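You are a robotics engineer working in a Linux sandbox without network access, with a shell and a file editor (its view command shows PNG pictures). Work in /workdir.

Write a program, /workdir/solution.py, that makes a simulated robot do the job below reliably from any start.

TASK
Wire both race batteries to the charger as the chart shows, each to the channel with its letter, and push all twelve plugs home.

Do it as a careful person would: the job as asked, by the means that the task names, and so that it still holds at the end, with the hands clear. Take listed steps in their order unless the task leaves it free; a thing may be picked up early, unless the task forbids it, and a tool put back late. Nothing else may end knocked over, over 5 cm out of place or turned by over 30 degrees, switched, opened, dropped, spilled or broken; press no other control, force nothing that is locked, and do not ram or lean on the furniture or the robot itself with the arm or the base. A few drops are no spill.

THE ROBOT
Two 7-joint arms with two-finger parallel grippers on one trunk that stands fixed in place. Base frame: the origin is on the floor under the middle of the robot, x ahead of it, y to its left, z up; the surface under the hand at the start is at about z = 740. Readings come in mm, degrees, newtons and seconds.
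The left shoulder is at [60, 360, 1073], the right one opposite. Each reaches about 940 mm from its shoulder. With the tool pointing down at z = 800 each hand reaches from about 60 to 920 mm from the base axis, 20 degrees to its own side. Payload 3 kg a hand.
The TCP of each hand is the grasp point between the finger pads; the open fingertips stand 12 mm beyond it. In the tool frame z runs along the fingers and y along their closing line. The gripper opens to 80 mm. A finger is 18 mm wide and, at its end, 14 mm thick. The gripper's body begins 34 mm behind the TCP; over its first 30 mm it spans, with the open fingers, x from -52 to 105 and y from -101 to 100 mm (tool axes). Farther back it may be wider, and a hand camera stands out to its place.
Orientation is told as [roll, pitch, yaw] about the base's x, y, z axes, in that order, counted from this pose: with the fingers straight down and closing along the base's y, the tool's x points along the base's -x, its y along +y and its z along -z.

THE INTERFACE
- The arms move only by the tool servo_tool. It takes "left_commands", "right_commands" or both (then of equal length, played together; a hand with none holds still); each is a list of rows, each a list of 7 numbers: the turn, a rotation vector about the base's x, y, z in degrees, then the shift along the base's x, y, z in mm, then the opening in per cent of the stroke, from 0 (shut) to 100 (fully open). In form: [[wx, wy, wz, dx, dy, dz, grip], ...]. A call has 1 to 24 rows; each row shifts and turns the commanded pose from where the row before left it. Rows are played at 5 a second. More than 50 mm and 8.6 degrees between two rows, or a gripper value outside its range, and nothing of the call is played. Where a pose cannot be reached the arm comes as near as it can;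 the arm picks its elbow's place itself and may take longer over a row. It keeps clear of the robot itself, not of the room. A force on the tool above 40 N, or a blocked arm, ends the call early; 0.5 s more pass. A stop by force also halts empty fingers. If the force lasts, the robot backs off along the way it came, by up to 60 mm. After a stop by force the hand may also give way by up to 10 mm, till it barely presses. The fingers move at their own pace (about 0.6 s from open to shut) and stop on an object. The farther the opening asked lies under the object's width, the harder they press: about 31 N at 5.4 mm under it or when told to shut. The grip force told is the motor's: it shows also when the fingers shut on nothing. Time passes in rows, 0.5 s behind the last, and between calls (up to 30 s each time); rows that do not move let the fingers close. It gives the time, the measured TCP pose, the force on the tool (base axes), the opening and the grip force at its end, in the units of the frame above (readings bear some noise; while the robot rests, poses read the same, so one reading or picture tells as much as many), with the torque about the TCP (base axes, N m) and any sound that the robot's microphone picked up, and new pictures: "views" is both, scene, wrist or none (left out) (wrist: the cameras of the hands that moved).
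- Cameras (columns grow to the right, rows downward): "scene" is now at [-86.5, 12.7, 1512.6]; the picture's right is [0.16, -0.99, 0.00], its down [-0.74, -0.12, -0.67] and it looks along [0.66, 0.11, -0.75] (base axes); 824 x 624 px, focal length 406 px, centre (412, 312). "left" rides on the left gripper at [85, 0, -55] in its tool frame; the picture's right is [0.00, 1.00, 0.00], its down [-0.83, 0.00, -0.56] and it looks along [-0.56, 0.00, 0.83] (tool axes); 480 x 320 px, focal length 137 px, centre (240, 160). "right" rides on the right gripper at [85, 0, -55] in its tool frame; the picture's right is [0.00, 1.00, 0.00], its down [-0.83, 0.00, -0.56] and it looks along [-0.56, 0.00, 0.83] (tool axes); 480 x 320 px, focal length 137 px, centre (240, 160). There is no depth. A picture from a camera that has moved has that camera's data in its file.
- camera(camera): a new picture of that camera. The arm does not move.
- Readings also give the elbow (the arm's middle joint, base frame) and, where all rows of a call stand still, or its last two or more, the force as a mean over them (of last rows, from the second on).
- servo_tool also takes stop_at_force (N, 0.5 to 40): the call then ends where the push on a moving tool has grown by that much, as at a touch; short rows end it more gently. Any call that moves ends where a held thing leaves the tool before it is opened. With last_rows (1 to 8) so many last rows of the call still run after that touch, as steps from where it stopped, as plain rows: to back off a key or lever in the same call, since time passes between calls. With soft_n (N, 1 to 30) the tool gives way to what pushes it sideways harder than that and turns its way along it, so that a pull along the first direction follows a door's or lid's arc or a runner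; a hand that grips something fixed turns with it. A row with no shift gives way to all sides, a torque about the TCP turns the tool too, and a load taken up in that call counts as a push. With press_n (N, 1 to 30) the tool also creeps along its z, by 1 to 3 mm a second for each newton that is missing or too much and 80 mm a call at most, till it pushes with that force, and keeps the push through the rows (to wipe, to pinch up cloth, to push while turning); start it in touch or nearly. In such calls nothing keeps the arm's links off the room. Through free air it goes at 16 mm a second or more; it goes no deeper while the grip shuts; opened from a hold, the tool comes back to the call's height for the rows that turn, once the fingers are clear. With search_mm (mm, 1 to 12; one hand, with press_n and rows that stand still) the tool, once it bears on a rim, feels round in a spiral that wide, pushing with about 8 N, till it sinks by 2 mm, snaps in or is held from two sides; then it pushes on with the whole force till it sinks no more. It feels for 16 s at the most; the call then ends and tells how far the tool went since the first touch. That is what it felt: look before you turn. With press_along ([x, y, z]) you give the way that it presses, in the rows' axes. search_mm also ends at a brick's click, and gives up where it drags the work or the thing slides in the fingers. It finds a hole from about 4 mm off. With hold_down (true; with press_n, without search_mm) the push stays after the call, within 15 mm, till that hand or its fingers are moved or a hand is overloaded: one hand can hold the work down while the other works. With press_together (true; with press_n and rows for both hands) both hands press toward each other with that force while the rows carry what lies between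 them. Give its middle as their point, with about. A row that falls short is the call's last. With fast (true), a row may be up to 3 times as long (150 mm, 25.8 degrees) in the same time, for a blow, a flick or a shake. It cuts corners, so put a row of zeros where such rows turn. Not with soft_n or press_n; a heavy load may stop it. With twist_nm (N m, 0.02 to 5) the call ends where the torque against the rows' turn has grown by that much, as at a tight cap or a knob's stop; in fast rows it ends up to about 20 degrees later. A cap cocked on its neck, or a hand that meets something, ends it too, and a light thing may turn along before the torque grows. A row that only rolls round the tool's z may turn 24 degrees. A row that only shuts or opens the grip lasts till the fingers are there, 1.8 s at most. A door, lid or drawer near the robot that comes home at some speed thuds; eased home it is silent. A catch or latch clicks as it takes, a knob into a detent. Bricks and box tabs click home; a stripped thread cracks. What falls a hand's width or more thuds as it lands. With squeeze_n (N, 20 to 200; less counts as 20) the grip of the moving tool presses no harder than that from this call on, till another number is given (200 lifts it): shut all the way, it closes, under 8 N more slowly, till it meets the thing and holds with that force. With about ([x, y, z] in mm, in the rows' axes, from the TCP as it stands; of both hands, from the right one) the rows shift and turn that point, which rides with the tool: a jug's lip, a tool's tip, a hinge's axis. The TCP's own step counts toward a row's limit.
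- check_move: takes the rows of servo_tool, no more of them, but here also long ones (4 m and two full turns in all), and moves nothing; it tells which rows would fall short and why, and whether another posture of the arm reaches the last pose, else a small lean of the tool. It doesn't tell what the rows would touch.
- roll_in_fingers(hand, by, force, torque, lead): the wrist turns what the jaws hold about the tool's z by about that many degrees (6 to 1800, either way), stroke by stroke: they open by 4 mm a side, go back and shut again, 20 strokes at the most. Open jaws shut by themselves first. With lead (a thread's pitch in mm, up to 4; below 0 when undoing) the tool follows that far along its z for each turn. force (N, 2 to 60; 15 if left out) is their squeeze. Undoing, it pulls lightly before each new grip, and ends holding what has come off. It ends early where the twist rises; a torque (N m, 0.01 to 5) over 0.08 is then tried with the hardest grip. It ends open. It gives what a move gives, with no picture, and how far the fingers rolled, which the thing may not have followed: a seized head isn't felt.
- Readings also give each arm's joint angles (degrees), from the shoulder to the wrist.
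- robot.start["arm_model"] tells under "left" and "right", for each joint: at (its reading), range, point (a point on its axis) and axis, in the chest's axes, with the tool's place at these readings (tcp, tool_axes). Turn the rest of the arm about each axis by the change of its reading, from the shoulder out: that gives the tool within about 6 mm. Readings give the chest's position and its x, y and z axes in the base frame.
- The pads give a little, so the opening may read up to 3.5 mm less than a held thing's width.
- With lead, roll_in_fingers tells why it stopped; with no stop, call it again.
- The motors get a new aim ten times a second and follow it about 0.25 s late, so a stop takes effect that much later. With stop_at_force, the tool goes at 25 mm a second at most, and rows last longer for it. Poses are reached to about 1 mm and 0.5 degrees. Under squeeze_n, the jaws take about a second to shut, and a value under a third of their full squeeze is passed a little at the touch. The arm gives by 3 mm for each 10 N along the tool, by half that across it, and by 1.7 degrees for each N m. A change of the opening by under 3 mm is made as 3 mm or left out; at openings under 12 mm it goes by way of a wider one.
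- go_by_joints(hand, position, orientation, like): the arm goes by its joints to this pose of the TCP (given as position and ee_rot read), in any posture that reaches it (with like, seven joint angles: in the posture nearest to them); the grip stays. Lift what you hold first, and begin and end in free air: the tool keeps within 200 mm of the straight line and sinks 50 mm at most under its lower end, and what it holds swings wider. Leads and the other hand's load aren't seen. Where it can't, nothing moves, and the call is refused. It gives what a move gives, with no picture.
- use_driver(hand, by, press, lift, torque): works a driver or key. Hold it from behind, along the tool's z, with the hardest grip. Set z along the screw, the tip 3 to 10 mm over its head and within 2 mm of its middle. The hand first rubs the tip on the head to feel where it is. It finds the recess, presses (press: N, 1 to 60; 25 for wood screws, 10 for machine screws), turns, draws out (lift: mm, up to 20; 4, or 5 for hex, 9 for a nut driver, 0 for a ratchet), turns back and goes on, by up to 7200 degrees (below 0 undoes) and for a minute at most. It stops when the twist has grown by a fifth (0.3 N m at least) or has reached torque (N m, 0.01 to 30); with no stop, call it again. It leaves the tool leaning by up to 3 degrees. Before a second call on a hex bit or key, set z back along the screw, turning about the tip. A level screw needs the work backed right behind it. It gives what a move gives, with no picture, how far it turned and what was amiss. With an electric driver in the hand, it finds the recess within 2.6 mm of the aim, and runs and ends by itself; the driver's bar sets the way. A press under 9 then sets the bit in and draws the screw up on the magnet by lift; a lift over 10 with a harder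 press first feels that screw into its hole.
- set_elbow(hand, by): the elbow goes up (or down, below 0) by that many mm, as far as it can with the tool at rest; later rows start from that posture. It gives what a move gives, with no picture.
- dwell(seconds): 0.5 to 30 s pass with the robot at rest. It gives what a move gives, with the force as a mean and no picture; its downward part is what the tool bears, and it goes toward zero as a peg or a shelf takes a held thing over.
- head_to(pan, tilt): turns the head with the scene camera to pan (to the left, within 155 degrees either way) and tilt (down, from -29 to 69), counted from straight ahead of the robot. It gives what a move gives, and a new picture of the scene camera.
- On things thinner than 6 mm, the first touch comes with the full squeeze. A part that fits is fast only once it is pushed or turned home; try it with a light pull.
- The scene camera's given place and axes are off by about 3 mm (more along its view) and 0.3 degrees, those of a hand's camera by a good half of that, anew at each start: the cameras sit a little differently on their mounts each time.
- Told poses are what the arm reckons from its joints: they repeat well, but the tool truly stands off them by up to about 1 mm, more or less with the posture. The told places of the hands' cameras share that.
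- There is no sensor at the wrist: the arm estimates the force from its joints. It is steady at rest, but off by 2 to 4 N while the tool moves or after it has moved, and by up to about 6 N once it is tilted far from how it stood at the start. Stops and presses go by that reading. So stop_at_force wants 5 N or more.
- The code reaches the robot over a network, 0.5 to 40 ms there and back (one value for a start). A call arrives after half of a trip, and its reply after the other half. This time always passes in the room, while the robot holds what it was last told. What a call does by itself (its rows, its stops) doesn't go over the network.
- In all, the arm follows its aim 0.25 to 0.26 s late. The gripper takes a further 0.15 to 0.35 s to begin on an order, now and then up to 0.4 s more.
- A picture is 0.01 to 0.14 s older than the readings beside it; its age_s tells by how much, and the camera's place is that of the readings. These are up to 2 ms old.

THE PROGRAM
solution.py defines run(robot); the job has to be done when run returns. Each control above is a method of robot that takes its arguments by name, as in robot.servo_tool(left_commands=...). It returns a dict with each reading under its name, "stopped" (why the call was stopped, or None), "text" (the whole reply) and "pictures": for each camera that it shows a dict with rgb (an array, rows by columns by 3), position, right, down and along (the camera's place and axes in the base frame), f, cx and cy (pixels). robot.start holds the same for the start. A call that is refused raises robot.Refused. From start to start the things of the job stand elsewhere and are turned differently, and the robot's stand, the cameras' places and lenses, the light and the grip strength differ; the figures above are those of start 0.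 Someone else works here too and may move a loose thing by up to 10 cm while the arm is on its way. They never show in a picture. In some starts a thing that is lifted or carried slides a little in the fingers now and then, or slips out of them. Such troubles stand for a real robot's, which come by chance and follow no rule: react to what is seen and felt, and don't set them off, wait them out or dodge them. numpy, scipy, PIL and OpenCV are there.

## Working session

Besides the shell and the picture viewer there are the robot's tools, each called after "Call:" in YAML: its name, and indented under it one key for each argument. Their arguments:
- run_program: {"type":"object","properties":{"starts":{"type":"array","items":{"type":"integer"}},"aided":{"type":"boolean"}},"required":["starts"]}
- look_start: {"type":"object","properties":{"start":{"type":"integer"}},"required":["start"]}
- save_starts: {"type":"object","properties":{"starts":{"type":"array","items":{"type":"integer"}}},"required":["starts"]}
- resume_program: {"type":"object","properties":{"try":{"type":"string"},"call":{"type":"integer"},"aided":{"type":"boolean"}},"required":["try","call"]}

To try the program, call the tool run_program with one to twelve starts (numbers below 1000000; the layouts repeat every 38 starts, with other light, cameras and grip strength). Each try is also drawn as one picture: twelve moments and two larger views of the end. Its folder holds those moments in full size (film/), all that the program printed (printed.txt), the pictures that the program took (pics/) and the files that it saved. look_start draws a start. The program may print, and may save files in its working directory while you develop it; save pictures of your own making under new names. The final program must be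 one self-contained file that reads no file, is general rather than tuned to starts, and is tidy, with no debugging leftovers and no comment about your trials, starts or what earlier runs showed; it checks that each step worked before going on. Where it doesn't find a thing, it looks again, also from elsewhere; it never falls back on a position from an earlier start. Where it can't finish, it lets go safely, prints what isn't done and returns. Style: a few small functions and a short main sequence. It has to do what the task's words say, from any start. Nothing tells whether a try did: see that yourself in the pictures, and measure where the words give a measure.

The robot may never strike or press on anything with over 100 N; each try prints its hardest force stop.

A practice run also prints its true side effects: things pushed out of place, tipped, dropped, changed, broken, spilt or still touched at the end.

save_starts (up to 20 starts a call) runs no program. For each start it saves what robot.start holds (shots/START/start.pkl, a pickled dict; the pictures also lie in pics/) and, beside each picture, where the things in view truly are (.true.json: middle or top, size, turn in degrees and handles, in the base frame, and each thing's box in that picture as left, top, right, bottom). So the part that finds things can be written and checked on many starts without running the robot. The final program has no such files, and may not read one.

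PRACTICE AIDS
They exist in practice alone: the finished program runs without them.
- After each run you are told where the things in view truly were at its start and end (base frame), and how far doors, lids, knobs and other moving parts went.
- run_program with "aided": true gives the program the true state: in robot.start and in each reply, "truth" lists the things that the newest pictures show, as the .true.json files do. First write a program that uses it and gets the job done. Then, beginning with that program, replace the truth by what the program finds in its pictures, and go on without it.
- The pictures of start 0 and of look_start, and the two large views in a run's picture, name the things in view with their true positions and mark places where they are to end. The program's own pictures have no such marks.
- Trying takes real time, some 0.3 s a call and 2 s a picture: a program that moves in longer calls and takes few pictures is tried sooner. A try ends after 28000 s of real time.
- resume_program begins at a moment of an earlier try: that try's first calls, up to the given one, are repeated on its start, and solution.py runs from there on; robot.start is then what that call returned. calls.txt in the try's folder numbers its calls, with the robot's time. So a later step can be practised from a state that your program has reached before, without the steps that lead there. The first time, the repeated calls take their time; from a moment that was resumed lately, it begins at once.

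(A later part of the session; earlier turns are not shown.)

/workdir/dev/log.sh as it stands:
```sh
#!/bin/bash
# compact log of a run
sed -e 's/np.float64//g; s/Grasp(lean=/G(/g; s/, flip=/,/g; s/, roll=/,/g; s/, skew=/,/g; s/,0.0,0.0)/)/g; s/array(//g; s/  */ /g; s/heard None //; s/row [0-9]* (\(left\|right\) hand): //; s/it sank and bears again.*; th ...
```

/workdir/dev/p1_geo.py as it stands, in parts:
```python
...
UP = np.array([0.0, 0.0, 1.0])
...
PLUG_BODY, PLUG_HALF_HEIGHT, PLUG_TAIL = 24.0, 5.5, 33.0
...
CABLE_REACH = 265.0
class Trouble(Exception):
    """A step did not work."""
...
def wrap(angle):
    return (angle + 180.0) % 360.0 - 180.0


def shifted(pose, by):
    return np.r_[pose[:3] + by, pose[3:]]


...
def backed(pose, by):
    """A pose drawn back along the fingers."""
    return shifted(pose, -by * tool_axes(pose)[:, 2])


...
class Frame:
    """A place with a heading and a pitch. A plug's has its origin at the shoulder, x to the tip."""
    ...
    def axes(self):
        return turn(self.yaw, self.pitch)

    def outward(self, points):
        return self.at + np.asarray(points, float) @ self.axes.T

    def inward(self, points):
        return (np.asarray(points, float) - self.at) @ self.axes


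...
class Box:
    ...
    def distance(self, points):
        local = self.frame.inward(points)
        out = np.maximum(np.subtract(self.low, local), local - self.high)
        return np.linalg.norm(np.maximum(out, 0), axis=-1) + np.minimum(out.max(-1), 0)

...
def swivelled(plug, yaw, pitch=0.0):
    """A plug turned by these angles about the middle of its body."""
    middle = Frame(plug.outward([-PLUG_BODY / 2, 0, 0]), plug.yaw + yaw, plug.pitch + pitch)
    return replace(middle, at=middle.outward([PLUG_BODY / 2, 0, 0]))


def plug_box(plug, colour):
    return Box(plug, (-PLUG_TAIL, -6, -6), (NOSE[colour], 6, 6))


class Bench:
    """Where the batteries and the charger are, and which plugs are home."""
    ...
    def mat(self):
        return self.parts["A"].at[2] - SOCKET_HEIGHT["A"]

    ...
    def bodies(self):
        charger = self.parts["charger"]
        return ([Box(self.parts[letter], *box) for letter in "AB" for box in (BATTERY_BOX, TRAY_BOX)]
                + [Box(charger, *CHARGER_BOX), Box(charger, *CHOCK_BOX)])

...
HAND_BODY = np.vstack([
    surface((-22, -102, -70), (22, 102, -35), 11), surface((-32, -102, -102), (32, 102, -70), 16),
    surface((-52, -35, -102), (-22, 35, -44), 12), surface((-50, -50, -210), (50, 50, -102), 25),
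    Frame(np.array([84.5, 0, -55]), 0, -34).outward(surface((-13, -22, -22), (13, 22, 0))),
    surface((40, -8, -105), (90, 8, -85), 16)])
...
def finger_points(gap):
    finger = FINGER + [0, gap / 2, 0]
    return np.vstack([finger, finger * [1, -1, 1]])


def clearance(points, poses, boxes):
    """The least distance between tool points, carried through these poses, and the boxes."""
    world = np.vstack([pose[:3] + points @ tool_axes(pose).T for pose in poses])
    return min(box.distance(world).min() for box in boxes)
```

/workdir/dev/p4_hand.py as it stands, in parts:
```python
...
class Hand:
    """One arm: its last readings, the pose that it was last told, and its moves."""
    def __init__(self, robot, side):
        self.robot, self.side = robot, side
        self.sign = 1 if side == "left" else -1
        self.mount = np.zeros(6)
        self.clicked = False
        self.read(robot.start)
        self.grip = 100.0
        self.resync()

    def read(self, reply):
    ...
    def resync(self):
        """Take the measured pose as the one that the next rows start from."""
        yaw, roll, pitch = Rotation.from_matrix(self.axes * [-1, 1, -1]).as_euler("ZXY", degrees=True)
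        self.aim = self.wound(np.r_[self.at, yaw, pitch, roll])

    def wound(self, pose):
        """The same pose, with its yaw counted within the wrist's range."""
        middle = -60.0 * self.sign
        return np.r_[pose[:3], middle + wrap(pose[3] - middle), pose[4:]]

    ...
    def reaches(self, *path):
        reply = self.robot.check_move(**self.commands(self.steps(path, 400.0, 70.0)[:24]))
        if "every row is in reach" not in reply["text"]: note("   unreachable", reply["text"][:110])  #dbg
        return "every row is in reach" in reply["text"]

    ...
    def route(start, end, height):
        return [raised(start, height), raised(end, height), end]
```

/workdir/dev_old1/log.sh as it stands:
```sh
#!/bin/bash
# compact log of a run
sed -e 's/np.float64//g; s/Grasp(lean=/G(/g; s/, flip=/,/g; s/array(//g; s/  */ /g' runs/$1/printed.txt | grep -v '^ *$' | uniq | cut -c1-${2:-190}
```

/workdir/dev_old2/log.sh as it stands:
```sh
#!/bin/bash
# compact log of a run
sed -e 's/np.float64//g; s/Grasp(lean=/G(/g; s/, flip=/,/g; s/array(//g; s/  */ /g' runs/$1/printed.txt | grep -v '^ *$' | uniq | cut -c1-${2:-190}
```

```bash
cd /workdir; for r in runs/017_start* runs/018_start*; do echo "== $r"; dev/log.sh $(basename $r) 400 | grep -A1 "^plan ('[AB]'" | grep -v '^--' | sed -e 's/ e(.*//' | awk '/^plan/{printf "%s %s | ", $3,$4; next} {print $3,$4,$5,$6,$7,$8,$9}' ; done; cat dev/off.py dev/t2.py
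```

```text
== runs/017_start1
'A', 'white') | G(45,True) [667.2 182.1 759.8] -89 6 [1.
'A', 'red') | G(40,True) [569.4 178.6 755.6] -90 0 [0.9
'A', 'black') | G(40,True) [765.3 180.6 753.4] -89 1 [0.8
== runs/017_start2
'A', 'white') | G(45,True) [665.7 166.6 756.1] -90 6 [1.
'A', 'white') | G(45,True) [654.1 140.8 755.1] -105 3 [0.9
'A', 'red') | G(40,True) [576.9 172.8 755.5] -93 -1 [0.9
'A', 'red') | G(40,True) [575.8 175.5 756.3] -82 5 [0.9
'A', 'black') | r 1.21 (-9 237 6) h11 p0
== runs/017_start3
'A', 'white') | G(45,True) [691.9 197.9 756.1] -90 2 [1.
'A', 'red') | G(25,False) [594.3 195.1 754.3] -90 0 [0.8
'A', 'black') | G(25,False) [790.3 195.2 755.1] -91 -2 [0.9
'A', 'black') | G(20,False) [801.2 165.4 760.6] -75 22 [0.7
== runs/017_start4
'A', 'black') | G(25,False) [826.6 247.6 754. ] -89 0
'A', 'white') | G(45,True) [728.3 248.6 755.1] -89 6 [1.
'A', 'red') | G(25,False) [630.4 244.4 753.8] -89 -1 [0.9
== runs/017_start5
'B', 'red') | G(40,True) [ 727.7 -239.5 757.8] 90 1
'B', 'white') | G(25,False) [ 825.1 -241.7 755.8] 89 1
== runs/017_start6
'B', 'red') | G(40,True) [ 675.8 -166.9 758.2] 91 3
'B', 'white') | G(25,False) [ 773.5 -167.4 754.5] 91 -2
'B', 'black') | G(40,True) [ 608.5 -171.9 755.3] 92 -1
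'B', 'black') | G(40,True) [ 607.7 -177. 755.8] 87 1
== runs/017_start7
'B', 'white') | G(25,False) [ 772.7 -154.1 754.9] 90 -1
'B', 'black') | G(25,False) [ 577. -150.6 753.3] 90 -1
'B', 'red') | G(25,False) [ 674.8 -151.8 753.3] 90 -1
== runs/017_start8
'B', 'red') | G(25,False) [ 666.8 -231.2 753.9] 90 -2
'B', 'white') | G(25,False) [ 764.8 -234.5 755.1] 89 1
'B', 'black') | G(25,False) [ 568.8 -230.1 753.9] 90 -1
== runs/018_start1
'A', 'white') | w 0.91 (7 198 6) h11 p3
'A', 'white') | w 0.89 (13 201 6) h10 p5
'A', 'black') | b 0.94 (109 205 6) h8 p2
'A', 'red') | r 1.17 (-41 199 9) h27 p5
'A', 'red') | r 1.10 (-20 223 6) h24 p6
== runs/018_start2
'B', 'red') | r 0.99 (17 -192 5) h-10 p6
'B', 'black') | b 0.98 (-31 -184 6) h-10 p-3
'B', 'black') | b 0.49 (11 -197 5) h-16 p-1
== runs/018_start3
'A', 'white') | w 1.03 (-6 203 8) h74 p15
'A', 'white') | w 0.96 (5 228 6) h117 p6
'A', 'black') | b 0.90 (112 199 4) h13 p3
'A', 'black') | b 0.86 (115 195 5) h16 p2
'A', 'red') | r 1.23 (-31 192 12) h19 p1
== runs/018_start4
'B', 'red') | r 1.00 (15 -196 5) h-9 p5
'B', 'white') | w 0.73 (70 -191 6) h-8 p-2
'B', 'white') | w 0.94 (65 -195 9) h-11 p23
'B', 'black') | b 1.02 (-37 -200 5) h-23 p7
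== runs/018_start5
'A', 'black') | b 0.90 (38 143 6) h-4 p-2
'A', 'black') | b 1.00 (52 179 7) h-50 p9
'A', 'white') | w 1.05 (45 200 5) h25 p1
'A', 'white') | w 1.00 (37 202 10) h37 p26
'A', 'red') | r 1.05 (-27 190 6) h19 p2
== runs/018_start6
'B', 'red') | r 1.09 (-7 -197 6) h-13 p8
'B', 'red') | r 1.19 (32 -179 9) h-58 p28
'B', 'black') | b 1.05 (-41 -206 5) h-28 p0
'B', 'black') | b 1.08 (-36 -223 5) h-22 p1
import sys,json,glob,pickle,time,types,os
import numpy as np
from PIL import Image
np.set_printoptions(suppress=True,precision=1,linewidth=200)
DEBUG=[]; OPT={}
for f in sorted(glob.glob('/workdir/dev/p[1-3]*.py')): exec(compile(open(f).read(),f,'exec'))
CAMAX=np.stack([[0,1,0],[-.8278,0,-.561],[-.561,0,.8278]],1)
def vload(path,gap=80,mount=None):
    c=json.load(open(path.replace('.png','.json'))); c['rgb']=np.array(Image.open(path).convert('RGB'))
    if 'scene' in path: return View(c)
    ax=np.stack([c['right'],c['down'],c['along']],1)@CAMAX.T
    return View(c,types.SimpleNamespace(at=np.array(c['position'])-ax@[85,0,-55],axes=ax,gap=gap,mount=np.zeros(6) if mount is None else mount))
def dump():
    for d in DEBUG: print('  ',*d)
    DEBUG.clear()
def draw(view,plugs,s=2):
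    im=cv2.resize(view.rgb.astype('u1'),None,fx=s,fy=s,interpolation=cv2.INTER_CUBIC)
    for colour,p in plugs:
        for pts in plug_shapes(colour):
            h=cv2.convexHull((((view.pixel(p.outward(pts))+.5)*s-.5)*16).astype(np.int32)); cv2.polylines(im,[h],True,(0,255,255),1,cv2.LINE_AA,4)
    return im
exec(open('/workdir/dev/off.py').read())
for f in ('p4_hand','p5_plan'): exec(open(f'/workdir/dev/{f}.py').read())
b=Bench({'A':Frame(np.array([614.,66,774.3]),0),'B':Frame(np.array([614.,-98,774.3]),0),'charger':Frame(np.array([733.,0,781.3]),0)},set())
h=Hand.__new__(Hand); h.sign=1
def lying(x,y,yaw,c='red'):
    return Frame(Frame(b.board.outward([x,y,5.5]),yaw).outward([9.5,0,0]),yaw)
def show(key,x,y,yaw,clutter=[]):
    t=time.time(); p=next(plans(h,b,key,lying(x,y,yaw),[plug_box(lying(*c),'red') for c in clutter],-90*h.sign),None)
    print(key,x,y,yaw,'->',p and (p.grasp,p.seat[3].round(),p.first,p.place and (b.board.inward(p.place.outward([-9.5,0,0]))[:2].round(),p.place.yaw)),'%.2f'%(time.time()-t))
if __name__=='__main__':
  print(b.board)
  b.home|={('charger','A','white')}; show(('A','A','white'),2,187,31,[(-112,215,-90),(-70,215,-90),(83,215,-90),(125,215,-90)])
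  b.home|={('A','A','white'),('charger','A','black')}; show(('A','A','black'),74,204,14,[(-112,215,-90),(-70,215,-90)])
  b.home|={('A','A','black'),('charger','A','red')}; show(('A','A','red'),-34,186,18)
  b.home|={('A','A','red'),('charger','B','red')}; h.sign=-1; show(('B','B','red'),23,-193,-9,[(-112,-215,90),(-70,-215,90),(83,-215,90),(125,-215,90)])
  b.home|={('B','B','red'),('charger','B','white')}; show(('B','B','white'),60,-207,-12,[(-112,-215,90),(-70,-215,90)])
  b.home|={('B','B','white'),('charger','B','black')}; show(('B','B','black'),-35,-202,-26)
```

```bash
cd /workdir; for r in 017_start7 017_start8 017_start4; do echo "== $r"; dev/log.sh $r 150 | grep -v "^ see#\|^survey" | head -42; done
```

```text
== 017_start7
options {'B': 'bw bb br cr cb cw', 'flip': False}
plan ('B', 'B', 'white') (G(25,False), [603.8, -46. , 792. , -90.1, 65. ])) None
take 32.4 G(25,False) [ 772.7 -154.1 754.9] 90 -1 [0.9 0.7]
 gripped 37.2 10.9 [ 0.1 -0.1 0.4]
 entered 49.6 depth 0.1 [0.1 0.8 7.9] [ 0.7 -0.3 -0.1]
 entered 50.7 depth 0.1 [-0.1 1. 7.9] [ 1.3 -0.3 -0.4]
 ! right 63.2 stopped stopped in sank commanded pose is now t [604.6 -49.1 795.9] [ 1.1 -2.4 5.2]
 searched 63.2 depth 4.1 [ 0.8 -3.1 3.9] [ 1.8 -2.7 -1.2]
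 pushed 63.9 True [ 0.9 -2.8 -0.7] [-2. -3.5 8.3] 10.9
plan ('B', 'B', 'black') (G(25,False), [593.4, -67.6, 792. , 179.9, 65. ])) None
take 82.5 G(25,False) [ 577. -150.6 753.3] 90 -1 [0.5 0.7]
 gripped 86.8 10.9 [ 0.8 -0.3 0.2]
 entered 96.9 depth 8.9 [ 0.3 -1. 5.1] [-0.9 -2.8 1.1]
 pushed 97.6 True [ 0.3 -1.1 0. ] [ 1.1 -4.8 6.8] 10.9
plan ('B', 'B', 'red') (G(25,False), [593.5, -3.6, 792. , 179.9, 65. ])) None
take 113.4 G(25,False) [ 674.8 -151.8 753.3] 90 -1 [1.1 0.7]
 gripped 118.2 10.9 [-0.3 -0.6 -0. ]
 entered 127.8 depth -0.0 [ 0.1 0. 14. ] [-0.1 -0.5 0.3]
 entered 129.4 depth 6.5 [ 0.2 -0.8 7.5] [-0.2 -2.4 2. ]
 pushed 130.1 False [ 0.3 -0.5 5.6] [-4.2 -3.9 15.4] 10.9
 pushed 131.6 True [ 0.4 -0.6 1. ] [-2.2 -5.4 25.1] 10.9
 short [566.5 -4. 854.3 179.7 65.9] [566.4 -3.7 842.4] 1.1 clock: 136.2 | left_position: [520.3, 429.8, 959.8] | left_ee_ro
red plug of B: the right hand was stopped on its way
plan ('charger', 'B', 'red') None None
plan ('charger', 'B', 'black') (G(0,False), [707.2, 4. , 789. , -0.1, 0. ])) None
take 156.7 G(0,False) [ 635.7 -110.4 755.2] -89 7 [0.8 0.6]
 gripped 160.9 11.2 [-0.4 -0.2 -0.4]
 entered 170.2 depth 2.5 [-11.5 -0. 0.7] [-1. -1.1 1.5]
 entered 171.4 depth 4.0 [-10. 0.2 0.6] [-0.2 0.1 -1. ]
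 pushed 172.2 False [-6.4 0.6 0.2] [-16.4 -2.8 7.5] 11.2
 pushed 173.6 False [ 4.5 1. -0.1] [-13.3 0.2 4.2] 11.2
 pushed 175.1 False [16.4 1.6 0. ] [-8.2 2.1 1.9] 11.2
black plug of B: the plug did not click home
plan ('charger', 'B', 'black') (G(0,False), [707.2, 4. , 789. , -0.1, 0. ])) None
take 204.2 G(0,False) [ 635.1 -111.2 757.4] -94 9 [0.8 0.4]
 gripped 208.7 12.5 [ 0.1 0.1 -0.5]
black plug of B: the fingers hold no plug (gap 12.9 mm)
plan ('charger', 'B', 'white') (G(10,True), [705.2, -28. , 790.3, 179.9, 10. ])) None
take 225.7 G(10,True) [691.5 -42.3 762. ] 13 20 [0.8 0.6]
 gripped 230.6 10.6 [0.3 0.4 3.9]
 entered 238.0 depth 8.9 [ 0.9 -0.6 -1.1] [-2. 1.3 -0.8]
 pushed 238.8 False [ 8.6 -0.1 -0.6] [-0.4 0.7 -0.6] 10.6
== 017_start8
options {'B': 'br cr bw cw bb cb', 'flip': False}
plan ('B', 'B', 'red') (G(25,False), [586.9, -82.9, 791.9, 179.4, 65. ])) None
take 32.5 G(25,False) [ 666.8 -231.2 753.9] 90 -2 [1.2 0.8]
 gripped 37.3 11.2 [ 0. 0. -0.5]
 entered 47.4 depth 7.8 [0.2 0.1 6.2] [-2.4 0.7 0.6]
 pushed 48.1 True [0.5 0.1 1.2] [-1.9 -0.4 7.1] 11.2
plan ('charger', 'B', 'red') None None
plan ('B', 'B', 'white') (G(25,False), [ 596.9, -125.3, 791.9, -90.6, 65. ])) None
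take 67.9 G(25,False) [ 764.8 -234.5 755.1] 89 1 [0.9 0.5]
 gripped 72.3 11.2 [ 0.8 -0.6 0.1]
 entered 84.5 depth 0.5 [ 0.4 -0.9 7.5] [ 1.7 -0.9 2.6]
 entered 85.7 depth 0.7 [ 0.3 -1. 7.3] [-1.2 -1.4 3. ]
 ! right 94.5 stopped stopped in sank commanded pose is now t [ 597.2 -127.2 794.5] [-2.3 -1. 3.8]
 searched 94.5 depth 5.4 [ 0.3 -1.9 2.6] [-0.8 -1.5 2.7]
 pushed 95.3 True [ 0.5 -1.9 -2.4] [-2.6 -3.4 8.8] 11.2
plan ('charger', 'B', 'white') None (G(20,False), [ 665.2, -198.8, 764.7, -100.5, -20. ]))
take 117.1 G(20,False) [ 644.9 -193. 759.4] -32 8 [0.9 0.5]
 gripped 121.8 12.8 [ 0.4 -0.1 -0.7]
white plug of B: the fingers hold no plug (gap 12.8 mm)
plan ('charger', 'B', 'white') (G(10,False), [ 698.4, -108. , 790.2, -0.5, -10. ])) None
take 137.3 G(10,False) [ 644.7 -193.1 758.1] -32 7 [0.9 0.6]
 gripped 142.2 12.8 [ 0.1 0.3 -0.5]
white plug of B: the fingers hold no plug (gap 12.8 mm)
plan ('B', 'B', 'black') (G(25,False), [ 586.3, -146.9, 791.9, 179.4, 65. ])) None
take 155.1 G(25,False) [ 568.8 -230.1 753.9] 90 -1 [0.7 0.8]
 gripped 160.2 11.3 [-0.4 0. 0.9]
 entered 170.2 depth 7.2 [ 0.4 -0. 6.8] [-1.5 1. 1.3]
 pushed 170.9 False [0.3 0.6 5.1] [-2.2 -0.5 15.7] 11.2
plan ('charger', 'B', 'black') None None
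 ! right 186.0 heard thud stopped None [ 519.6 -430.6 955.1] [-0.3 0.1 0.1]
home: 3 [('B', 'B', 'black'), ('B', 'B', 'red'), ('B', 'B', 'white')]
== 017_start4
options {'A': 'bb cb bw cw br cr', 'flip': False}
plan ('A', 'A', 'black') (G(25,False), [ 651.9, 56. , 791.9, -149. , 65. ])) None
take 33.3 G(25,False) [826.6 247.6 754. ] -89 0 [0.9 0.8]
 gripped 37.6 11.0 [ 0.8 0.5 -0. ]
 entered 47.2 depth 9.4 [0.3 0.8 4.6] [-0.5 0.1 3.3]
 pushed 47.9 True [0.2 0.7 0. ] [0.3 0.2 7.4] 11.0
plan ('charger', 'A', 'black') None None
plan ('A', 'A', 'white') (G(45,True), [660.1, 103.9, 793.5, -89. , -45. ])) None
take 71.0 G(45,True) [728.3 248.6 755.1] -89 6 [1. 1.1]
 gripped 75.1 11.0 [-0.2 -0.9 -0.8]
 entered 87.8 depth 4.4 [-0.2 -0.5 3.6] [-0.5 -0.1 2.3]
 pushed 88.6 True [ 0.1 -0.1 -0.7] [-2.2 -1.8 9.1] 11.0
plan ('charger', 'A', 'white') (G(0,False), [764.1, 59.3, 788.8, 0.9, 0. ])) None
take 107.6 G(0,False) [781.6 176.2 752.9] 116 43 [ 0.9 -0. ]
white plug of A: the plug is not where it was seen
plan ('charger', 'A', 'white') None None
plan ('A', 'A', 'red') (G(25,False), [ 649.3, 125.2, 791.9, -179. , 65. ])) None
take 128.1 G(25,False) [630.4 244.4 753.8] -89 -1 [0.9 0.8]
 gripped 132.8 11.0 [-0.2 0.3 -0.4]
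 entered 142.1 depth 0.6 [-0.3 -0.2 13.4] [-0.7 1.7 1.2]
 entered 143.2 depth 0.5 [-0.4 -1. 13.5] [-0.7 1.1 1.5]
 ! left 146.5 stopped stopped in sank commanded pose is now th [648.2 125.3 797.4] [-0.8 -2.7 3.5]
 searched 146.5 depth 8.5 [-1.1 0.1 5.5] [-1.6 -0.7 2.9]
 pushed 147.2 True [-1.1 0.2 0.6] [-2.8 1.2 6.6] 11.0
plan ('charger', 'A', 'red') (G(0,False), [763.1, 123.3, 788.8, 0.9, 0. ])) None
take 164.5 G(0,False) [710.8 200.4 754.6] -175 28 [ 0.9 -0.2]
red plug of A: the plug is not where it was seen
plan ('charger', 'A', 'red') (G(0,False), [763.1, 123.3, 788.8, 0.9, 0. ])) None
take 178.3 G(0,False) [710.7 199.6 754.8] -174 29 [ 0.9 -0.1]
red plug of A: the plug is not where it was seen
 ! left 185.1 heard thud stopped None [536.1 408.7 951.1] [-1.7 -0.4 1.1]
home: 3 [('A', 'A', 'black'), ('A', 'A', 'red'), ('A', 'A', 'white')]
```

```bash
cd /workdir; rm -rf dev_old3; cp -r dev dev_old3
cat > dev/p5_plan.py <<'EOF'


# ---------------------------------------------------------------- choosing grasps

RELEASE_GAP = 19.0
RAISED = 14.0  # a plug whose axis is higher above the mat than this lies on something


@dataclass(frozen=True)
class Grasp:
    """How the fingers take a plug.

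    They lean toward its tip, and with flip the camera is at the tip's end. Where room is short,
    they are rolled about the plug's axis, skewed about the upright or set farther back.
    """
    lean: float
    flip: bool = False
    roll: float = 0.0
    skew: float = 0.0
    back: float = 0.0

    @property
    def gap(self):
        return 24.0 + abs(self.skew) / 4

    def pose(self, plug):
        plug = swivelled(plug, self.skew)
        sin, cos, tilt = np.sin(np.radians(self.lean)), np.cos(np.radians(self.lean)), np.tan(np.radians(self.roll))
        height = 12 * cos + 9 * abs(sin) + (self.gap / 2 + 14) * abs(tilt) + 1.0 - PLUG_HALF_HEIGHT
        at = plug.outward([-3.5 - self.back - 12 * max(sin, 0) - 9 * cos, -height * tilt, height])
        if self.flip:
            return np.r_[at, plug.yaw + 180, self.lean - plug.pitch, -self.roll]
        return np.r_[at, plug.yaw, plug.pitch - self.lean, self.roll]

    def pick(self, hand, plug):
        return hand.wound(self.pose(plug))


@dataclass
class Plan:
    """A grasp and the pose that it brings the plug to: home in its socket or, as a detour, on a better place of the mat."""
    grasp: Grasp
    goal: np.ndarray
    detour: bool = False


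CHARGER_GRASPS = [Grasp(0), Grasp(15), Grasp(0, True)]
BATTERY_GRASPS = [Grasp(20), Grasp(15), Grasp(25), Grasp(28, back=4), Grasp(45, True)]
DETOUR_GRASPS = [Grasp(*choice) for choice in itertools.product((0, 15, 30, -15), (False, True), (0, -8, 8), (0, -15, 15, -30, 30))
                 if not (choice[2] and abs(choice[3]) > 15)]


def room(poses, gap, obstacles, clutter=()):
    """How much room the hand has to spare in these poses; below zero it is too tight."""
    if clearance(finger_points(gap), poses, [*obstacles, *clutter]) < 0.3:
        return -1.0
    return min(clearance(HAND_BODY, poses, obstacles) - 3.0, clearance(HAND_BODY, poses, clutter) * 3, 6.0)


def room_to_pick(hand, bench, grasp, plug, clutter):
    pick = grasp.pick(hand, plug)
    return room([pick], grasp.gap, bench.obstacles(), clutter) if -203 < hand.sign * pick[3] < 100 else -1.0


def seat_poses(hand, bench, key, grasp, facing, rolled=False):
    """The poses in which a grasp has a plug home in its socket.

    At a battery, roomy ones come first in which the hand lies about this many degrees from straight ahead of the plug.
    """
    socket, obstacles = bench.socket(*key), bench.obstacles()
    if key[0] == "charger":
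        poses = {facing: hand.wound(grasp.pose(socket))}
    else:
        sides = range(60, 181, 15) if key[2] != "white" else [180] if rolled else [90]
        poses = {side: grasp.pose(Frame(socket.at, socket.yaw - 90 + hand.sign * side, 87.0)) for side in sides}
    seats = []
    for side, pose in poses.items():
        pose[3] -= 180 * (1 + hand.sign) * (grasp.flip and key[0] != "charger")
        near = shifted(pose, -3 * socket.axes[:, 0])
        if (spare := room([near, backed(near, 12)], RELEASE_GAP, obstacles)) >= 0:
            seats.append((abs(side - facing) / 20 - spare, pose))
    return [pose for _, pose in sorted(seats, key=lambda seat: seat[0])]


def free_places(hand, bench, key, clutter):
    """Places on the mat that a plug could be brought to, the most open first."""
    board, solids = bench.board, bench.bodies() + clutter
    spots = np.array(list(itertools.product(range(-100, 131, 10), range(170, 301, 10), range(-120, 121, 15))), float)
    spots = spots[np.argsort(abs(spots - [10, 205, 5]) @ [0.5, 1, 1])] * [1, hand.sign, hand.sign]
    if key[0] != "charger":
        tether = board.inward(bench.socket("charger", *key[1:]).at)
        spots = spots[np.linalg.norm(spots[:, :2] - tether[:2], axis=1) < CABLE_REACH]
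    line = np.linspace([-50, 0, 0], [20, 0, 0], 8)
    for x, y, yaw in spots:
        place = Frame(board.outward([x, y, PLUG_HALF_HEIGHT]), board.yaw + yaw)
        if min(box.distance(place.outward(line)).min() for box in solids) > 12:
            yield place


def plans(hand, bench, key, plug, clutter, facing):
    """Ways to bring a plug from where it lies toward its socket, the simplest first."""
    seats = {grasp: seat_poses(hand, bench, key, grasp, facing)[:2]
             for grasp in (CHARGER_GRASPS if key[0] == "charger" else BATTERY_GRASPS)}
    grasps = [grasp for grasp in seats if seats[grasp]]
    if plug.at[2] < bench.mat + RAISED:
        for skew, grasp in itertools.product((0, -10, 10), grasps):
            if room_to_pick(hand, bench, replace(grasp, skew=skew), plug, clutter) >= 1:
                yield from (Plan(replace(grasp, skew=skew), seat) for seat in seats[grasp])
    firsts = [(abs(first.roll) / 4 + first.skew ** 2 / 100 + abs(first.lean - 5) / 20 + 3 * first.flip - spare, first)
              for first in DETOUR_GRASPS if (spare := room_to_pick(hand, bench, first, plug, clutter)) >= 0]
    firsts = [first for _, first in sorted(firsts, key=lambda pair: pair[0])]
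    places = (place for place in free_places(hand, bench, key, clutter) if np.linalg.norm(place.at - plug.at) > 12
              and any(room_to_pick(hand, bench, grasp, place, clutter) >= 3 for grasp in grasps if not grasp.flip))
    for place in itertools.islice(places, 3 if firsts else 0):
        fitting = (first for first in firsts if room_to_pick(hand, bench, replace(first, skew=0), place, clutter) >= 0)
        for first in itertools.islice(fitting, 3):
            yield Plan(first, replace(first, skew=0).pick(hand, place), detour=True)


def choose_plan(hand, bench, key, plug, clutter, facing):
    """The first plan whose poses the arm can reach."""
    for plan in itertools.islice(plans(hand, bench, key, plug, clutter, facing), 30):
        pick = plan.grasp.pick(hand, plug)
        if hand.reaches(*hand.route(hand.aim, pick, bench.safe), *hand.route(pick, plan.goal, bench.safe)):
            return plan
    raise Trouble("the plug lies where it cannot be gripped")
EOF
python3 - <<'EOF'
import re
p='/workdir/dev/p1_geo.py'; s=open(p).read()
s=s.replace("return min(box.distance(world).min() for box in boxes)","return min((box.distance(world).min() for box in boxes), default=np.inf)")
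open(p,'w').write(s)
p='/workdir/dev/p4_hand.py'; s=open(p).read()
s=s.replace('''        self.grip = 100.0
        self.resync()
''','''        self.grip, self.aim = 100.0, np.zeros(6)
        self.resync()
''')
s=s.replace("self.aim = self.wound(np.r_[self.at, yaw, pitch, roll])","self.aim = np.r_[self.at, self.aim[3] + wrap(yaw - self.aim[3]), pitch, roll]")
open(p,'w').write(s)
EOF
cat > dev/t2.py <<'EOF'
exec(open('/workdir/dev/off.py').read())
for f in ('p4_hand','p5_plan'): exec(open(f'/workdir/dev/{f}.py').read())
b=Bench({'A':Frame(np.array([614.,66,774.3]),0),'B':Frame(np.array([614.,-98,774.3]),0),'charger':Frame(np.array([733.,0,781.3]),0)},set())
h=Hand.__new__(Hand); h.sign=1
def lying(x,y,yaw,c='red'):
    return Frame(Frame(b.board.outward([x,y,5.5]),yaw).outward([9.5,0,0]),yaw)
def show(key,x,y,yaw,clutter=[]):
    t=time.time(); p=next(plans(h,b,key,lying(x,y,yaw),[plug_box(lying(*c),'red') for c in clutter],90),None)
    print(key,x,y,yaw,'->',p and (tuple(p.grasp.__dict__.values()),b.board.inward(p.goal[:3]).round(),p.goal[3:].round(),p.detour),'%.2f'%(time.time()-t))
if __name__=='__main__':
  L=[(-112,215,-90),(-70,215,-90),(74,215,-90),(116,215,-90)]; R=[(x,-y,90) for x,y,_ in L]
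  b.home|={('charger','A','white')}
  for c in [(7,198,11),(2,187,31),(13,201,10),(-6,203,74),(45,200,25),(20,185,5)]: show(('A','A','white'),*c,L)
  b.home|={('A','A','white'),('charger','A','black')}
  for c in [(74,204,14),(109,205,8),(10,205,10),(38,143,-4)]: show(('A','A','black'),*c,L[:2])
  b.home|={('A','A','black'),('charger','A','red')}
  for c in [(-34,186,18),(-41,199,27),(-20,223,24)]: show(('A','A','red'),*c)
  b.home|={('A','A','red'),('charger','B','red')}; h.sign=-1
  for c in [(23,-193,-9),(17,-192,-10),(-7,-197,-13)]: show(('B','B','red'),*c,R)
  b.home|={('B','B','red'),('charger','B','white')}
  for c in [(60,-207,-12),(70,-191,-8),(10,-205,-10),(140,-170,0)]: show(('B','B','white'),*c,R[:2])
  b.home|={('B','B','white'),('charger','B','black')}
  for c in [(-35,-202,-26),(-31,-184,-10)]: show(('B','B','black'),*c)
EOF
python3 dev/t2.py
```

```text
('A', 'A', 'white') 7 198 11 -> None 1.32
('A', 'A', 'white') 2 187 31 -> None 1.33
('A', 'A', 'white') 13 201 10 -> None 1.28
('A', 'A', 'white') -6 203 74 -> None 1.22
('A', 'A', 'white') 45 200 25 -> None 1.22
('A', 'A', 'white') 20 185 5 -> None 1.29
('A', 'A', 'black') 74 204 14 -> ((0, False, -8, 0, 0.0), array([ -2., 202.,  17.]), array([ 0.,  0., -8.]), True) 0.25
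('A', 'A', 'black') 109 205 8 -> ((0, False, -8, 0, 0.0), array([ -2., 202.,  17.]), array([ 0.,  0., -8.]), True) 0.25
('A', 'A', 'black') 10 205 10 -> ((25, False, 0.0, 0, 0.0), array([-95.,  32.,  42.]), array([180.,  62.,   0.]), False) 0.06
('A', 'A', 'black') 38 143 -4 -> ((15, False, -8, -15, 0.0), array([ -5., 202.,  19.]), array([  0., -15.,  -8.]), True) 0.14
('A', 'A', 'red') -34 186 18 -> ((20, False, 0.0, 0, 0.0), array([-86., 105.,  42.]), array([90., 67.,  0.]), False) 0.13
('A', 'A', 'red') -41 199 27 -> ((20, False, 0.0, 0, 0.0), array([-86., 105.,  42.]), array([90., 67.,  0.]), False) 0.13
('A', 'A', 'red') -20 223 24 -> ((20, False, 0.0, 0, 0.0), array([-86., 105.,  42.]), array([90., 67.,  0.]), False) 0.14
('B', 'B', 'red') 23 -193 -9 -> ((20, False, 0.0, 10, 0.0), array([-94., -73.,  42.]), array([-150.,   67.,    0.]), False) 0.18
('B', 'B', 'red') 17 -192 -10 -> ((20, False, 0.0, 10, 0.0), array([-94., -73.,  42.]), array([-150.,   67.,    0.]), False) 0.18
('B', 'B', 'red') -7 -197 -13 -> ((15, False, 0.0, 0, 0.0), array([-93., -72.,  41.]), array([-150.,   72.,    0.]), False) 0.16
('B', 'B', 'white') 60 -207 -12 -> ((0, False, 8, 0, 0.0), array([  -2., -202.,   17.]), array([0., 0., 8.]), True) 0.29
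('B', 'B', 'white') 70 -191 -8 -> ((0, False, 8, 0, 0.0), array([  -2., -202.,   17.]), array([0., 0., 8.]), True) 0.29
('B', 'B', 'white') 10 -205 -10 -> ((25, False, 0.0, 0, 0.0), array([ -86., -109.,   42.]), array([-90.,  62.,   0.]), False) 0.03
('B', 'B', 'white') 140 -170 0 -> ((0, False, 8, 0, 0.0), array([  -2., -202.,   17.]), array([0., 0., 8.]), True) 0.28
('B', 'B', 'black') -35 -202 -26 -> ((20, False, 0.0, 0, 0.0), array([ -86., -141.,   42.]), array([-90.,  67.,   0.]), False) 0.19
('B', 'B', 'black') -31 -184 -10 -> ((20, False, 0.0, 0, 0.0), array([ -86., -141.,   42.]), array([-90.,  67.,   0.]), False) 0.19
```

```bash
cd /workdir; cat > /tmp/a.py <<'EOF'
__name__='x'
exec(open('/workdir/dev/t2.py').read())
b.home|={('charger','A','white')}
key=('A','A','white'); s=b.socket(*key); obs=b.obstacles()
for L in (25,28,30,32):
  for back in (0,2,4):
    for pitch in (87,85):
        g=Grasp(L,back=back); pose=g.pose(Frame(s.at,s.yaw,pitch)); near=shifted(pose,3*UP)
        print(L,back,pitch,np.array([clearance(HAND_BODY,[near],[o]) for o in obs]),round(clearance(finger_points(19),[near],obs),1), 'pick cam', round(clearance(HAND_BODY,[g.pose(lying(0,300,0))],obs[:2]),1))
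EOF
python3 /tmp/a.py
```

```text
25 0 87 [ 29.   20.  169.9  -5.   12.  119.8 122.6  17.   33.5  74.9] 6.7 pick cam 18.7
25 0 85 [ 31.5  22.5 170.4  -2.5  14.5 118.6 122.   17.   35.2  74.1] 6.8 pick cam 18.7
25 2 87 [ 31.   22.  170.5  -3.   14.  120.7 123.4  17.   35.4  75.7] 8.7 pick cam 18.7
25 2 85 [ 33.5  24.5 171.1  -0.5  16.5 119.5 122.9  17.   37.1  74.9] 8.7 pick cam 18.7
25 4 87 [ 33.   24.  171.2  -1.   16.  121.5 124.2  17.   37.3  76.6] 10.7 pick cam 18.7
25 4 85 [ 35.5  26.5 171.7   1.5  18.5 120.3 123.6  17.   39.   75.7] 10.7 pick cam 18.7
28 0 87 [ 32.7  23.7 170.7  -1.3  15.7 118.9 122.5  17.   35.9  74.5] 6.7 pick cam 13.2
28 0 85 [ 35.3  26.3 171.3   1.3  18.3 117.7 121.7  17.   37.6  73.7] 6.8 pick cam 13.2
28 2 87 [ 34.7  25.7 171.3   0.7  17.7 119.8 123.4  17.   37.8  75.4] 8.7 pick cam 13.2
28 2 85 [ 37.3  28.3 171.9   3.3  20.3 118.5 122.7  17.   39.6  74.5] 8.8 pick cam 13.2
28 4 87 [ 36.7  27.7 172.    2.7  19.7 120.7 124.4  17.   39.8  76.3] 10.7 pick cam 13.2
28 4 85 [ 39.3  30.3 172.6   5.3  22.3 119.4 123.7  17.2  41.5  75.4] 10.8 pick cam 13.2
30 0 87 [ 35.2  26.2 171.2   1.2  18.2 118.2 122.2  17.   37.5  74.2] 6.7 pick cam 9.6
30 0 85 [ 37.8  28.8 171.8   3.8  20.8 117.  121.5  17.   39.2  73.3] 6.9 pick cam 9.6
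30 2 87 [ 37.2  28.2 171.9   3.2  20.2 119.1 123.3  17.   39.5  75.1] 8.7 pick cam 9.6
30 2 85 [ 39.8  30.8 172.5   5.8  22.8 117.9 122.5  17.1  41.2  74.2] 8.9 pick cam 9.6
30 4 87 [ 39.2  30.2 172.6   5.2  22.2 120.1 124.3  17.2  41.4  76.1] 10.7 pick cam 9.6
30 4 85 [ 41.8  32.8 173.2   7.8  24.8 118.8 123.5  17.2  43.1  75.2] 10.9 pick cam 9.6
32 0 87 [ 37.7  28.7 171.8   3.7  20.7 117.5 122.   17.   39.1  73.8] 6.8 pick cam 5.9
32 0 85 [ 40.3  31.3 172.4   6.3  23.3 116.3 121.2  17.1  40.8  72.8] 6.9 pick cam 5.9
32 2 87 [ 39.7  30.7 172.4   5.7  22.7 118.4 123.   17.1  41.1  74.8] 8.8 pick cam 5.9
32 2 85 [ 42.3  33.3 173.    8.3  25.3 117.1 122.2  17.2  42.8  73.9] 8.9 pick cam 5.9
32 4 87 [ 41.7  32.7 173.1   7.7  24.7 119.4 124.1  17.4  43.   75.8] 10.8 pick cam 5.9
32 4 85 [ 44.3  35.3 173.8  10.3  27.3 118.1 123.2  17.2  44.7  74.9] 10.9 pick cam 5.9
```

```bash
cd /workdir; sed -i 's/Grasp(28, back=4), Grasp(45, True)/Grasp(31, back=1), Grasp(28, back=3), Grasp(45, True)/; s/near = shifted(pose, -3 \* socket.axes\[:, 0\])/near = shifted(pose, -4.5 * socket.axes[:, 0])/' dev/p5_plan.py; python3 dev/t2.py | head -6;  cat > /tmp/a.py <<'EOF'
__name__='x'
exec(open('/workdir/dev/t2.py').read())
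b.home|={('charger','A','white')}
L=[plug_box(lying(*c),'red') for c in [(-112,215,-90),(-70,215,-90),(74,215,-90),(116,215,-90)]]
for yaw in (0,10,20):
  print('yaw',yaw)
  for y in (185,195,205,215):
    print(y,[round(max(room_to_pick(h,b,replace(g,skew=s),lying(x,y,yaw),L) for g in (Grasp(31,back=1),Grasp(28,back=3)) for s in (0,-10,10)),1) for x in range(-30,50,10)])
EOF
python3 /tmp/a.py | sed 's/np.float64//g; s/[()]//g'
```

```text
('A', 'A', 'white') 7 198 11 -> ((28, False, 0.0, -10, 3), array([-86.,  73.,  46.]), array([90., 59.,  0.]), False) 0.02
('A', 'A', 'white') 2 187 31 -> ((15, False, -8, 0, 0.0), array([ -5., 212.,  19.]), array([  0., -15.,  -8.]), True) 0.21
('A', 'A', 'white') 13 201 10 -> ((28, False, 0.0, 0, 3), array([-86.,  73.,  46.]), array([90., 59.,  0.]), False) 0.02
('A', 'A', 'white') -6 203 74 -> ((31, False, 0.0, 10, 1), array([-86.,  73.,  44.]), array([90., 56.,  0.]), False) 0.03
('A', 'A', 'white') 45 200 25 -> ((-15, False, -8, 0, 0.0), array([ -2., 202.,  19.]), array([ 0., 15., -8.]), True) 0.21
('A', 'A', 'white') 20 185 5 -> ((31, False, 0.0, -10, 1), array([-86.,  73.,  44.]), array([90., 56.,  0.]), False) 0.02
yaw 0
185 [6.0, 6.0, 6.0, 5.2, 5.2, 6.0, 6.0, 5.2]
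195 [6.0, 6.0, 6.0, 5.2, 5.2, 6.0, 6.0, 5.2]
205 [6.0, 6.0, 6.0, 5.2, 5.2, 6.0, 6.0, 5.2]
215 [6.0, 6.0, 6.0, 5.2, 5.2, 6.0, 6.0, 5.2]
yaw 10
185 [6.0, 6.0, 6.0, 4.0, 3.9, 3.9, 3.9, -2.4]
195 [6.0, 6.0, 6.0, 5.2, 5.2, 6.0, 6.0, -2.4]
205 [6.0, 6.0, 6.0, 5.2, 5.2, 6.0, 6.0, -2.4]
215 [6.0, 6.0, 6.0, 5.2, 5.2, 6.0, 6.0, -1.3]
yaw 20
185 [6.0, 6.0, 2.4, -4.6, -11.6, -12.4, -12.4, -12.4]
195 [6.0, 6.0, 2.6, -1.9, -3.3, -4.7, -4.7, -8.1]
205 [6.0, 6.0, 5.8, 4.0, 4.0, 0.1, -2.7, -8.1]
215 [6.0, 6.0, 6.0, 5.2, 5.2, 0.6, -1.2, -2.9]
```

```bash
cd /workdir; cat runs/01[678]*/printed.txt | grep "^  !" | sed -e 's/^  ! [a-z]* [0-9.]* //; s/row [0-9]* ([a-z]* hand)//; s/\[.*//' | cut -c1-90 | sort | uniq -c | sort -rn | head; for r in 018_start1 018_start3 018_start4 018_start5 018_start6; do echo == $r; dev/log.sh $r 130 | grep -A12 "^plan ('charger', '.', 'white\|^plan ('[AB]', '.', 'white" | grep "^plan\|entered\|searched\|pushed\|hold\|held" | cut -c1-90; done
```

```text
     13 heard None stopped stopped in : it sank and bears again, or is held from two sides; the co
      6 heard None : it sank and bears again, or is held from two sides; the 
      4 heard None stopped stopped in : the force on the tool passed its limit at 40 N (the readin
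      4 heard None : it sank and bears again, or is held from two sides; th 
      2 heard thud stopped None 
      2 heard None : the force on the tool passed its limit at 40 N (the rea 
      1 heard thud  
      1 heard snap : it sank and bears again, or is held from two sides; th 
      1 heard None stopped stopped in : the force on the tool passed its limit at 41 N (the readin
      1 heard None : the held thing left the tool; the commanded pose is now 
== 018_start1
plan ('charger', 'A', 'white') G(0,False) 1 None None
 held: truth-want [ 1. -0. 0.] tilt 90 yaw -90.0
 hold 54.2 [-0.8 2.5 9.1]
 entered 56.7 depth 0.2 [-7.7 -0.4 -0.2]
 searched 72.1 depth 5.8 [-2.1 -2.7 0.5]
 pushed 75.7 True [ 1.4 -2.9 0.5] [-15.3 5.6 4.2] 11.2
plan ('A', 'A', 'white') G(45,True) -89 G(15,True,-8,0) ([ 20., 200.]), 0)
plan ('A', 'A', 'white') G(45,True) -89 G(15,True,-8,0) ([ 20., 200.]), 0)
plan ('charger', 'A', 'black') G(0,False) 0 None None
 held: truth-want [ 1. 0. -0.] tilt 90 yaw -90.0
 hold 192.7 [-3.8 -1.8 15.9]
 entered 196.3 depth 7.9 [-6.1 -0.3 -0.4]
== 018_start3
plan ('charger', 'A', 'white') G(0,False) 0 None None
 held: truth-want [-0. -1. -1.] tilt 91 yaw -91.0
 hold 56.2 [-4.1 0.3 15.3]
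 entered 58.8 depth -0.2 [-8.2 1.9 -1. ]
 searched 75.9 depth 1.0 [-7. -2.9 -4.2]
 pushed 75.9 False [-7. -2.9 -4.2] [-4.4 -2.9 4.3] 11.3
 held: truth-want [ 0. -1. -1.] tilt 91 yaw -91.0
 entered 81.2 depth 2.1 [-5.9 -0.4 -0.6]
 searched 90.1 depth 4.8 [-3.2 -0.9 -0.9]
plan ('A', 'A', 'white') G(45,True) -90 G(15,True,0,0) ([ -2., 241.]), 75)
 held: truth-want [ 0. 2. -1.] tilt 16 yaw 90.0
 entered 139.5 depth 0.8 [-0. -0.4 7.2]
 searched 156.7 depth 6.3 [-0.7 7.4 1.7]
 pushed 164.2 False [ 1.2 12.4 -6. ] [-7.5 6.7 26.3] 10.5
 held: truth-want [ 0. -0. 5.] tilt 56 yaw 90.0
 entered 170.5 depth 7.7 [0.4 0.3 0.3]
 searched 181.8 depth 13.6 [ 3.9 3. -5.6]
plan ('A', 'A', 'white') G(45,True) -90 G(15,True,0,0) ([ 2., 241.]), 105)
white plug of A: the fingers do not hold the plug squarely (gap 0.0 mm)
plan ('charger', 'A', 'black') G(0,False) 0 None None
 held: truth-want [-0. -1. -0.] tilt 90 yaw -90.0
 hold 262.4 [-2.7 2.3 14.4]
 entered 266.0 depth 7.9 [-6.1 0.2 0.1]
 pushed 268.9 True [-2. 0. 0.3] [-6.9 2.9 3. ] 11.3
== 018_start4
plan ('charger', 'B', 'white') G(0,False) 1 None None
 held: truth-want [-25. 309. -26.] tilt 90 yaw -179.0
 hold 159.6 [-3.3 0.8 11.7]
 entered 162.3 depth 1.2 [-6.8 0.4 -0.1]
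 searched 172.8 depth 8.8 [ 0.8 -0.2 -0.1]
 pushed 172.8 True [ 0.8 -0.2 -0.1] [-2.2 0.2 1.6] 11.0
plan ('B', 'B', 'white') G(45,True) 91 G(0,True,8,0) ([ 61., -202.]), 16)
 held: truth-want [ 65. 318. -46.] tilt 90 yaw -179.0
 entered 222.3 depth -4.0 [-0.2 -0.3 12. ]
 searched 239.4 depth 0.7 [-0.9 1.2 7.3]
 pushed 239.4 False [-0.9 1.2 7.3] [-3.9 -5.1 8.1] 11.0
 held: truth-want [ 65. 317. -39.] tilt 90 yaw -179.0
 entered 243.9 depth -1.9 [0.2 1.1 9.9]
 searched 250.9 depth 1.0 [-2.8 -2.1 7. ]
plan ('B', 'B', 'white') G(45,True) 91 G(0,True,8,0) ([ 61., -202.]), 16)
plan ('charger', 'B', 'black') G(0,False) 1 None None
 held: truth-want [1. 0. 1.] tilt 90 yaw -88.0
 hold 342.9 [-2. 1.4 9.1]
 entered 346.4 depth 7.0 [-7. -0.3 -0.6]
== 018_start5
plan ('charger', 'A', 'white') G(0,False) 0 None None
 held: truth-want [ 1. 1. -1.] tilt 93 yaw -91.0
 hold 183.4 [-8.9 -3.9 12.3]
 entered 185.3 depth -1.2 [-9.2 -0.5 -0.3]
 searched 195.8 depth 3.7 [-4.3 -0.1 -0.4]
 pushed 198.7 True [-0.4 -0.8 -0.2] [-6.1 0.1 0.4] 11.1
plan ('A', 'A', 'white') G(45,True) -90 G(30,True,-8,-30) ([ 41., 210.]), 0)
 held: truth-want [-0. 0. -8.] tilt 3 yaw -2.0
 entered 247.7 depth -7.5 [ 0.5 -0.2 15.5]
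 searched 264.6 depth -2.7 [-2. 0.5 10.7]
 pushed 264.6 False [-2. 0.5 10.7] [ 6.4 -6.1 -0.5] 10.9
 held: truth-want [ 0. -1. -6.] tilt 5 yaw 1.0
 entered 268.6 depth -4.8 [-0.2 0.7 12.8]
 searched 285.5 depth -0.5 [1.7 3.7 8.5]
 pushed 285.5 False [1.7 3.7 8.5] [ 1. -1.9 7.2] 10.9
plan ('A', 'A', 'white') G(45,True) -90 G(0,True,-8,0) ([ 41., 210.]), 0)
plan ('charger', 'A', 'red') G(0,False) 0 None None
 held: truth-want [ 2. 0. -0.] tilt 90 yaw -90.0
 hold 374.5 [-7. -3.6 12.7]
 entered 378.2 depth 7.7 [-6.3 -0.7 0.5]
== 018_start6
plan ('charger', 'B', 'white') G(0,False) 1 None None
plan ('charger', 'B', 'white') G(0,False) 1 None None
plan ('charger', 'B', 'black') G(0,False) 1 None None
 held: truth-want [ 0. -0. -0.] tilt 90 yaw -89.0
 hold 333.9 [-8.3 2. 17.2]
 entered 338.1 depth 10.2 [-3.8 -0.3 -0.3]
 pushed 341.1 True [ 0.2 0. -0.3] [-6.9 -0.5 3.6] 11.1
```

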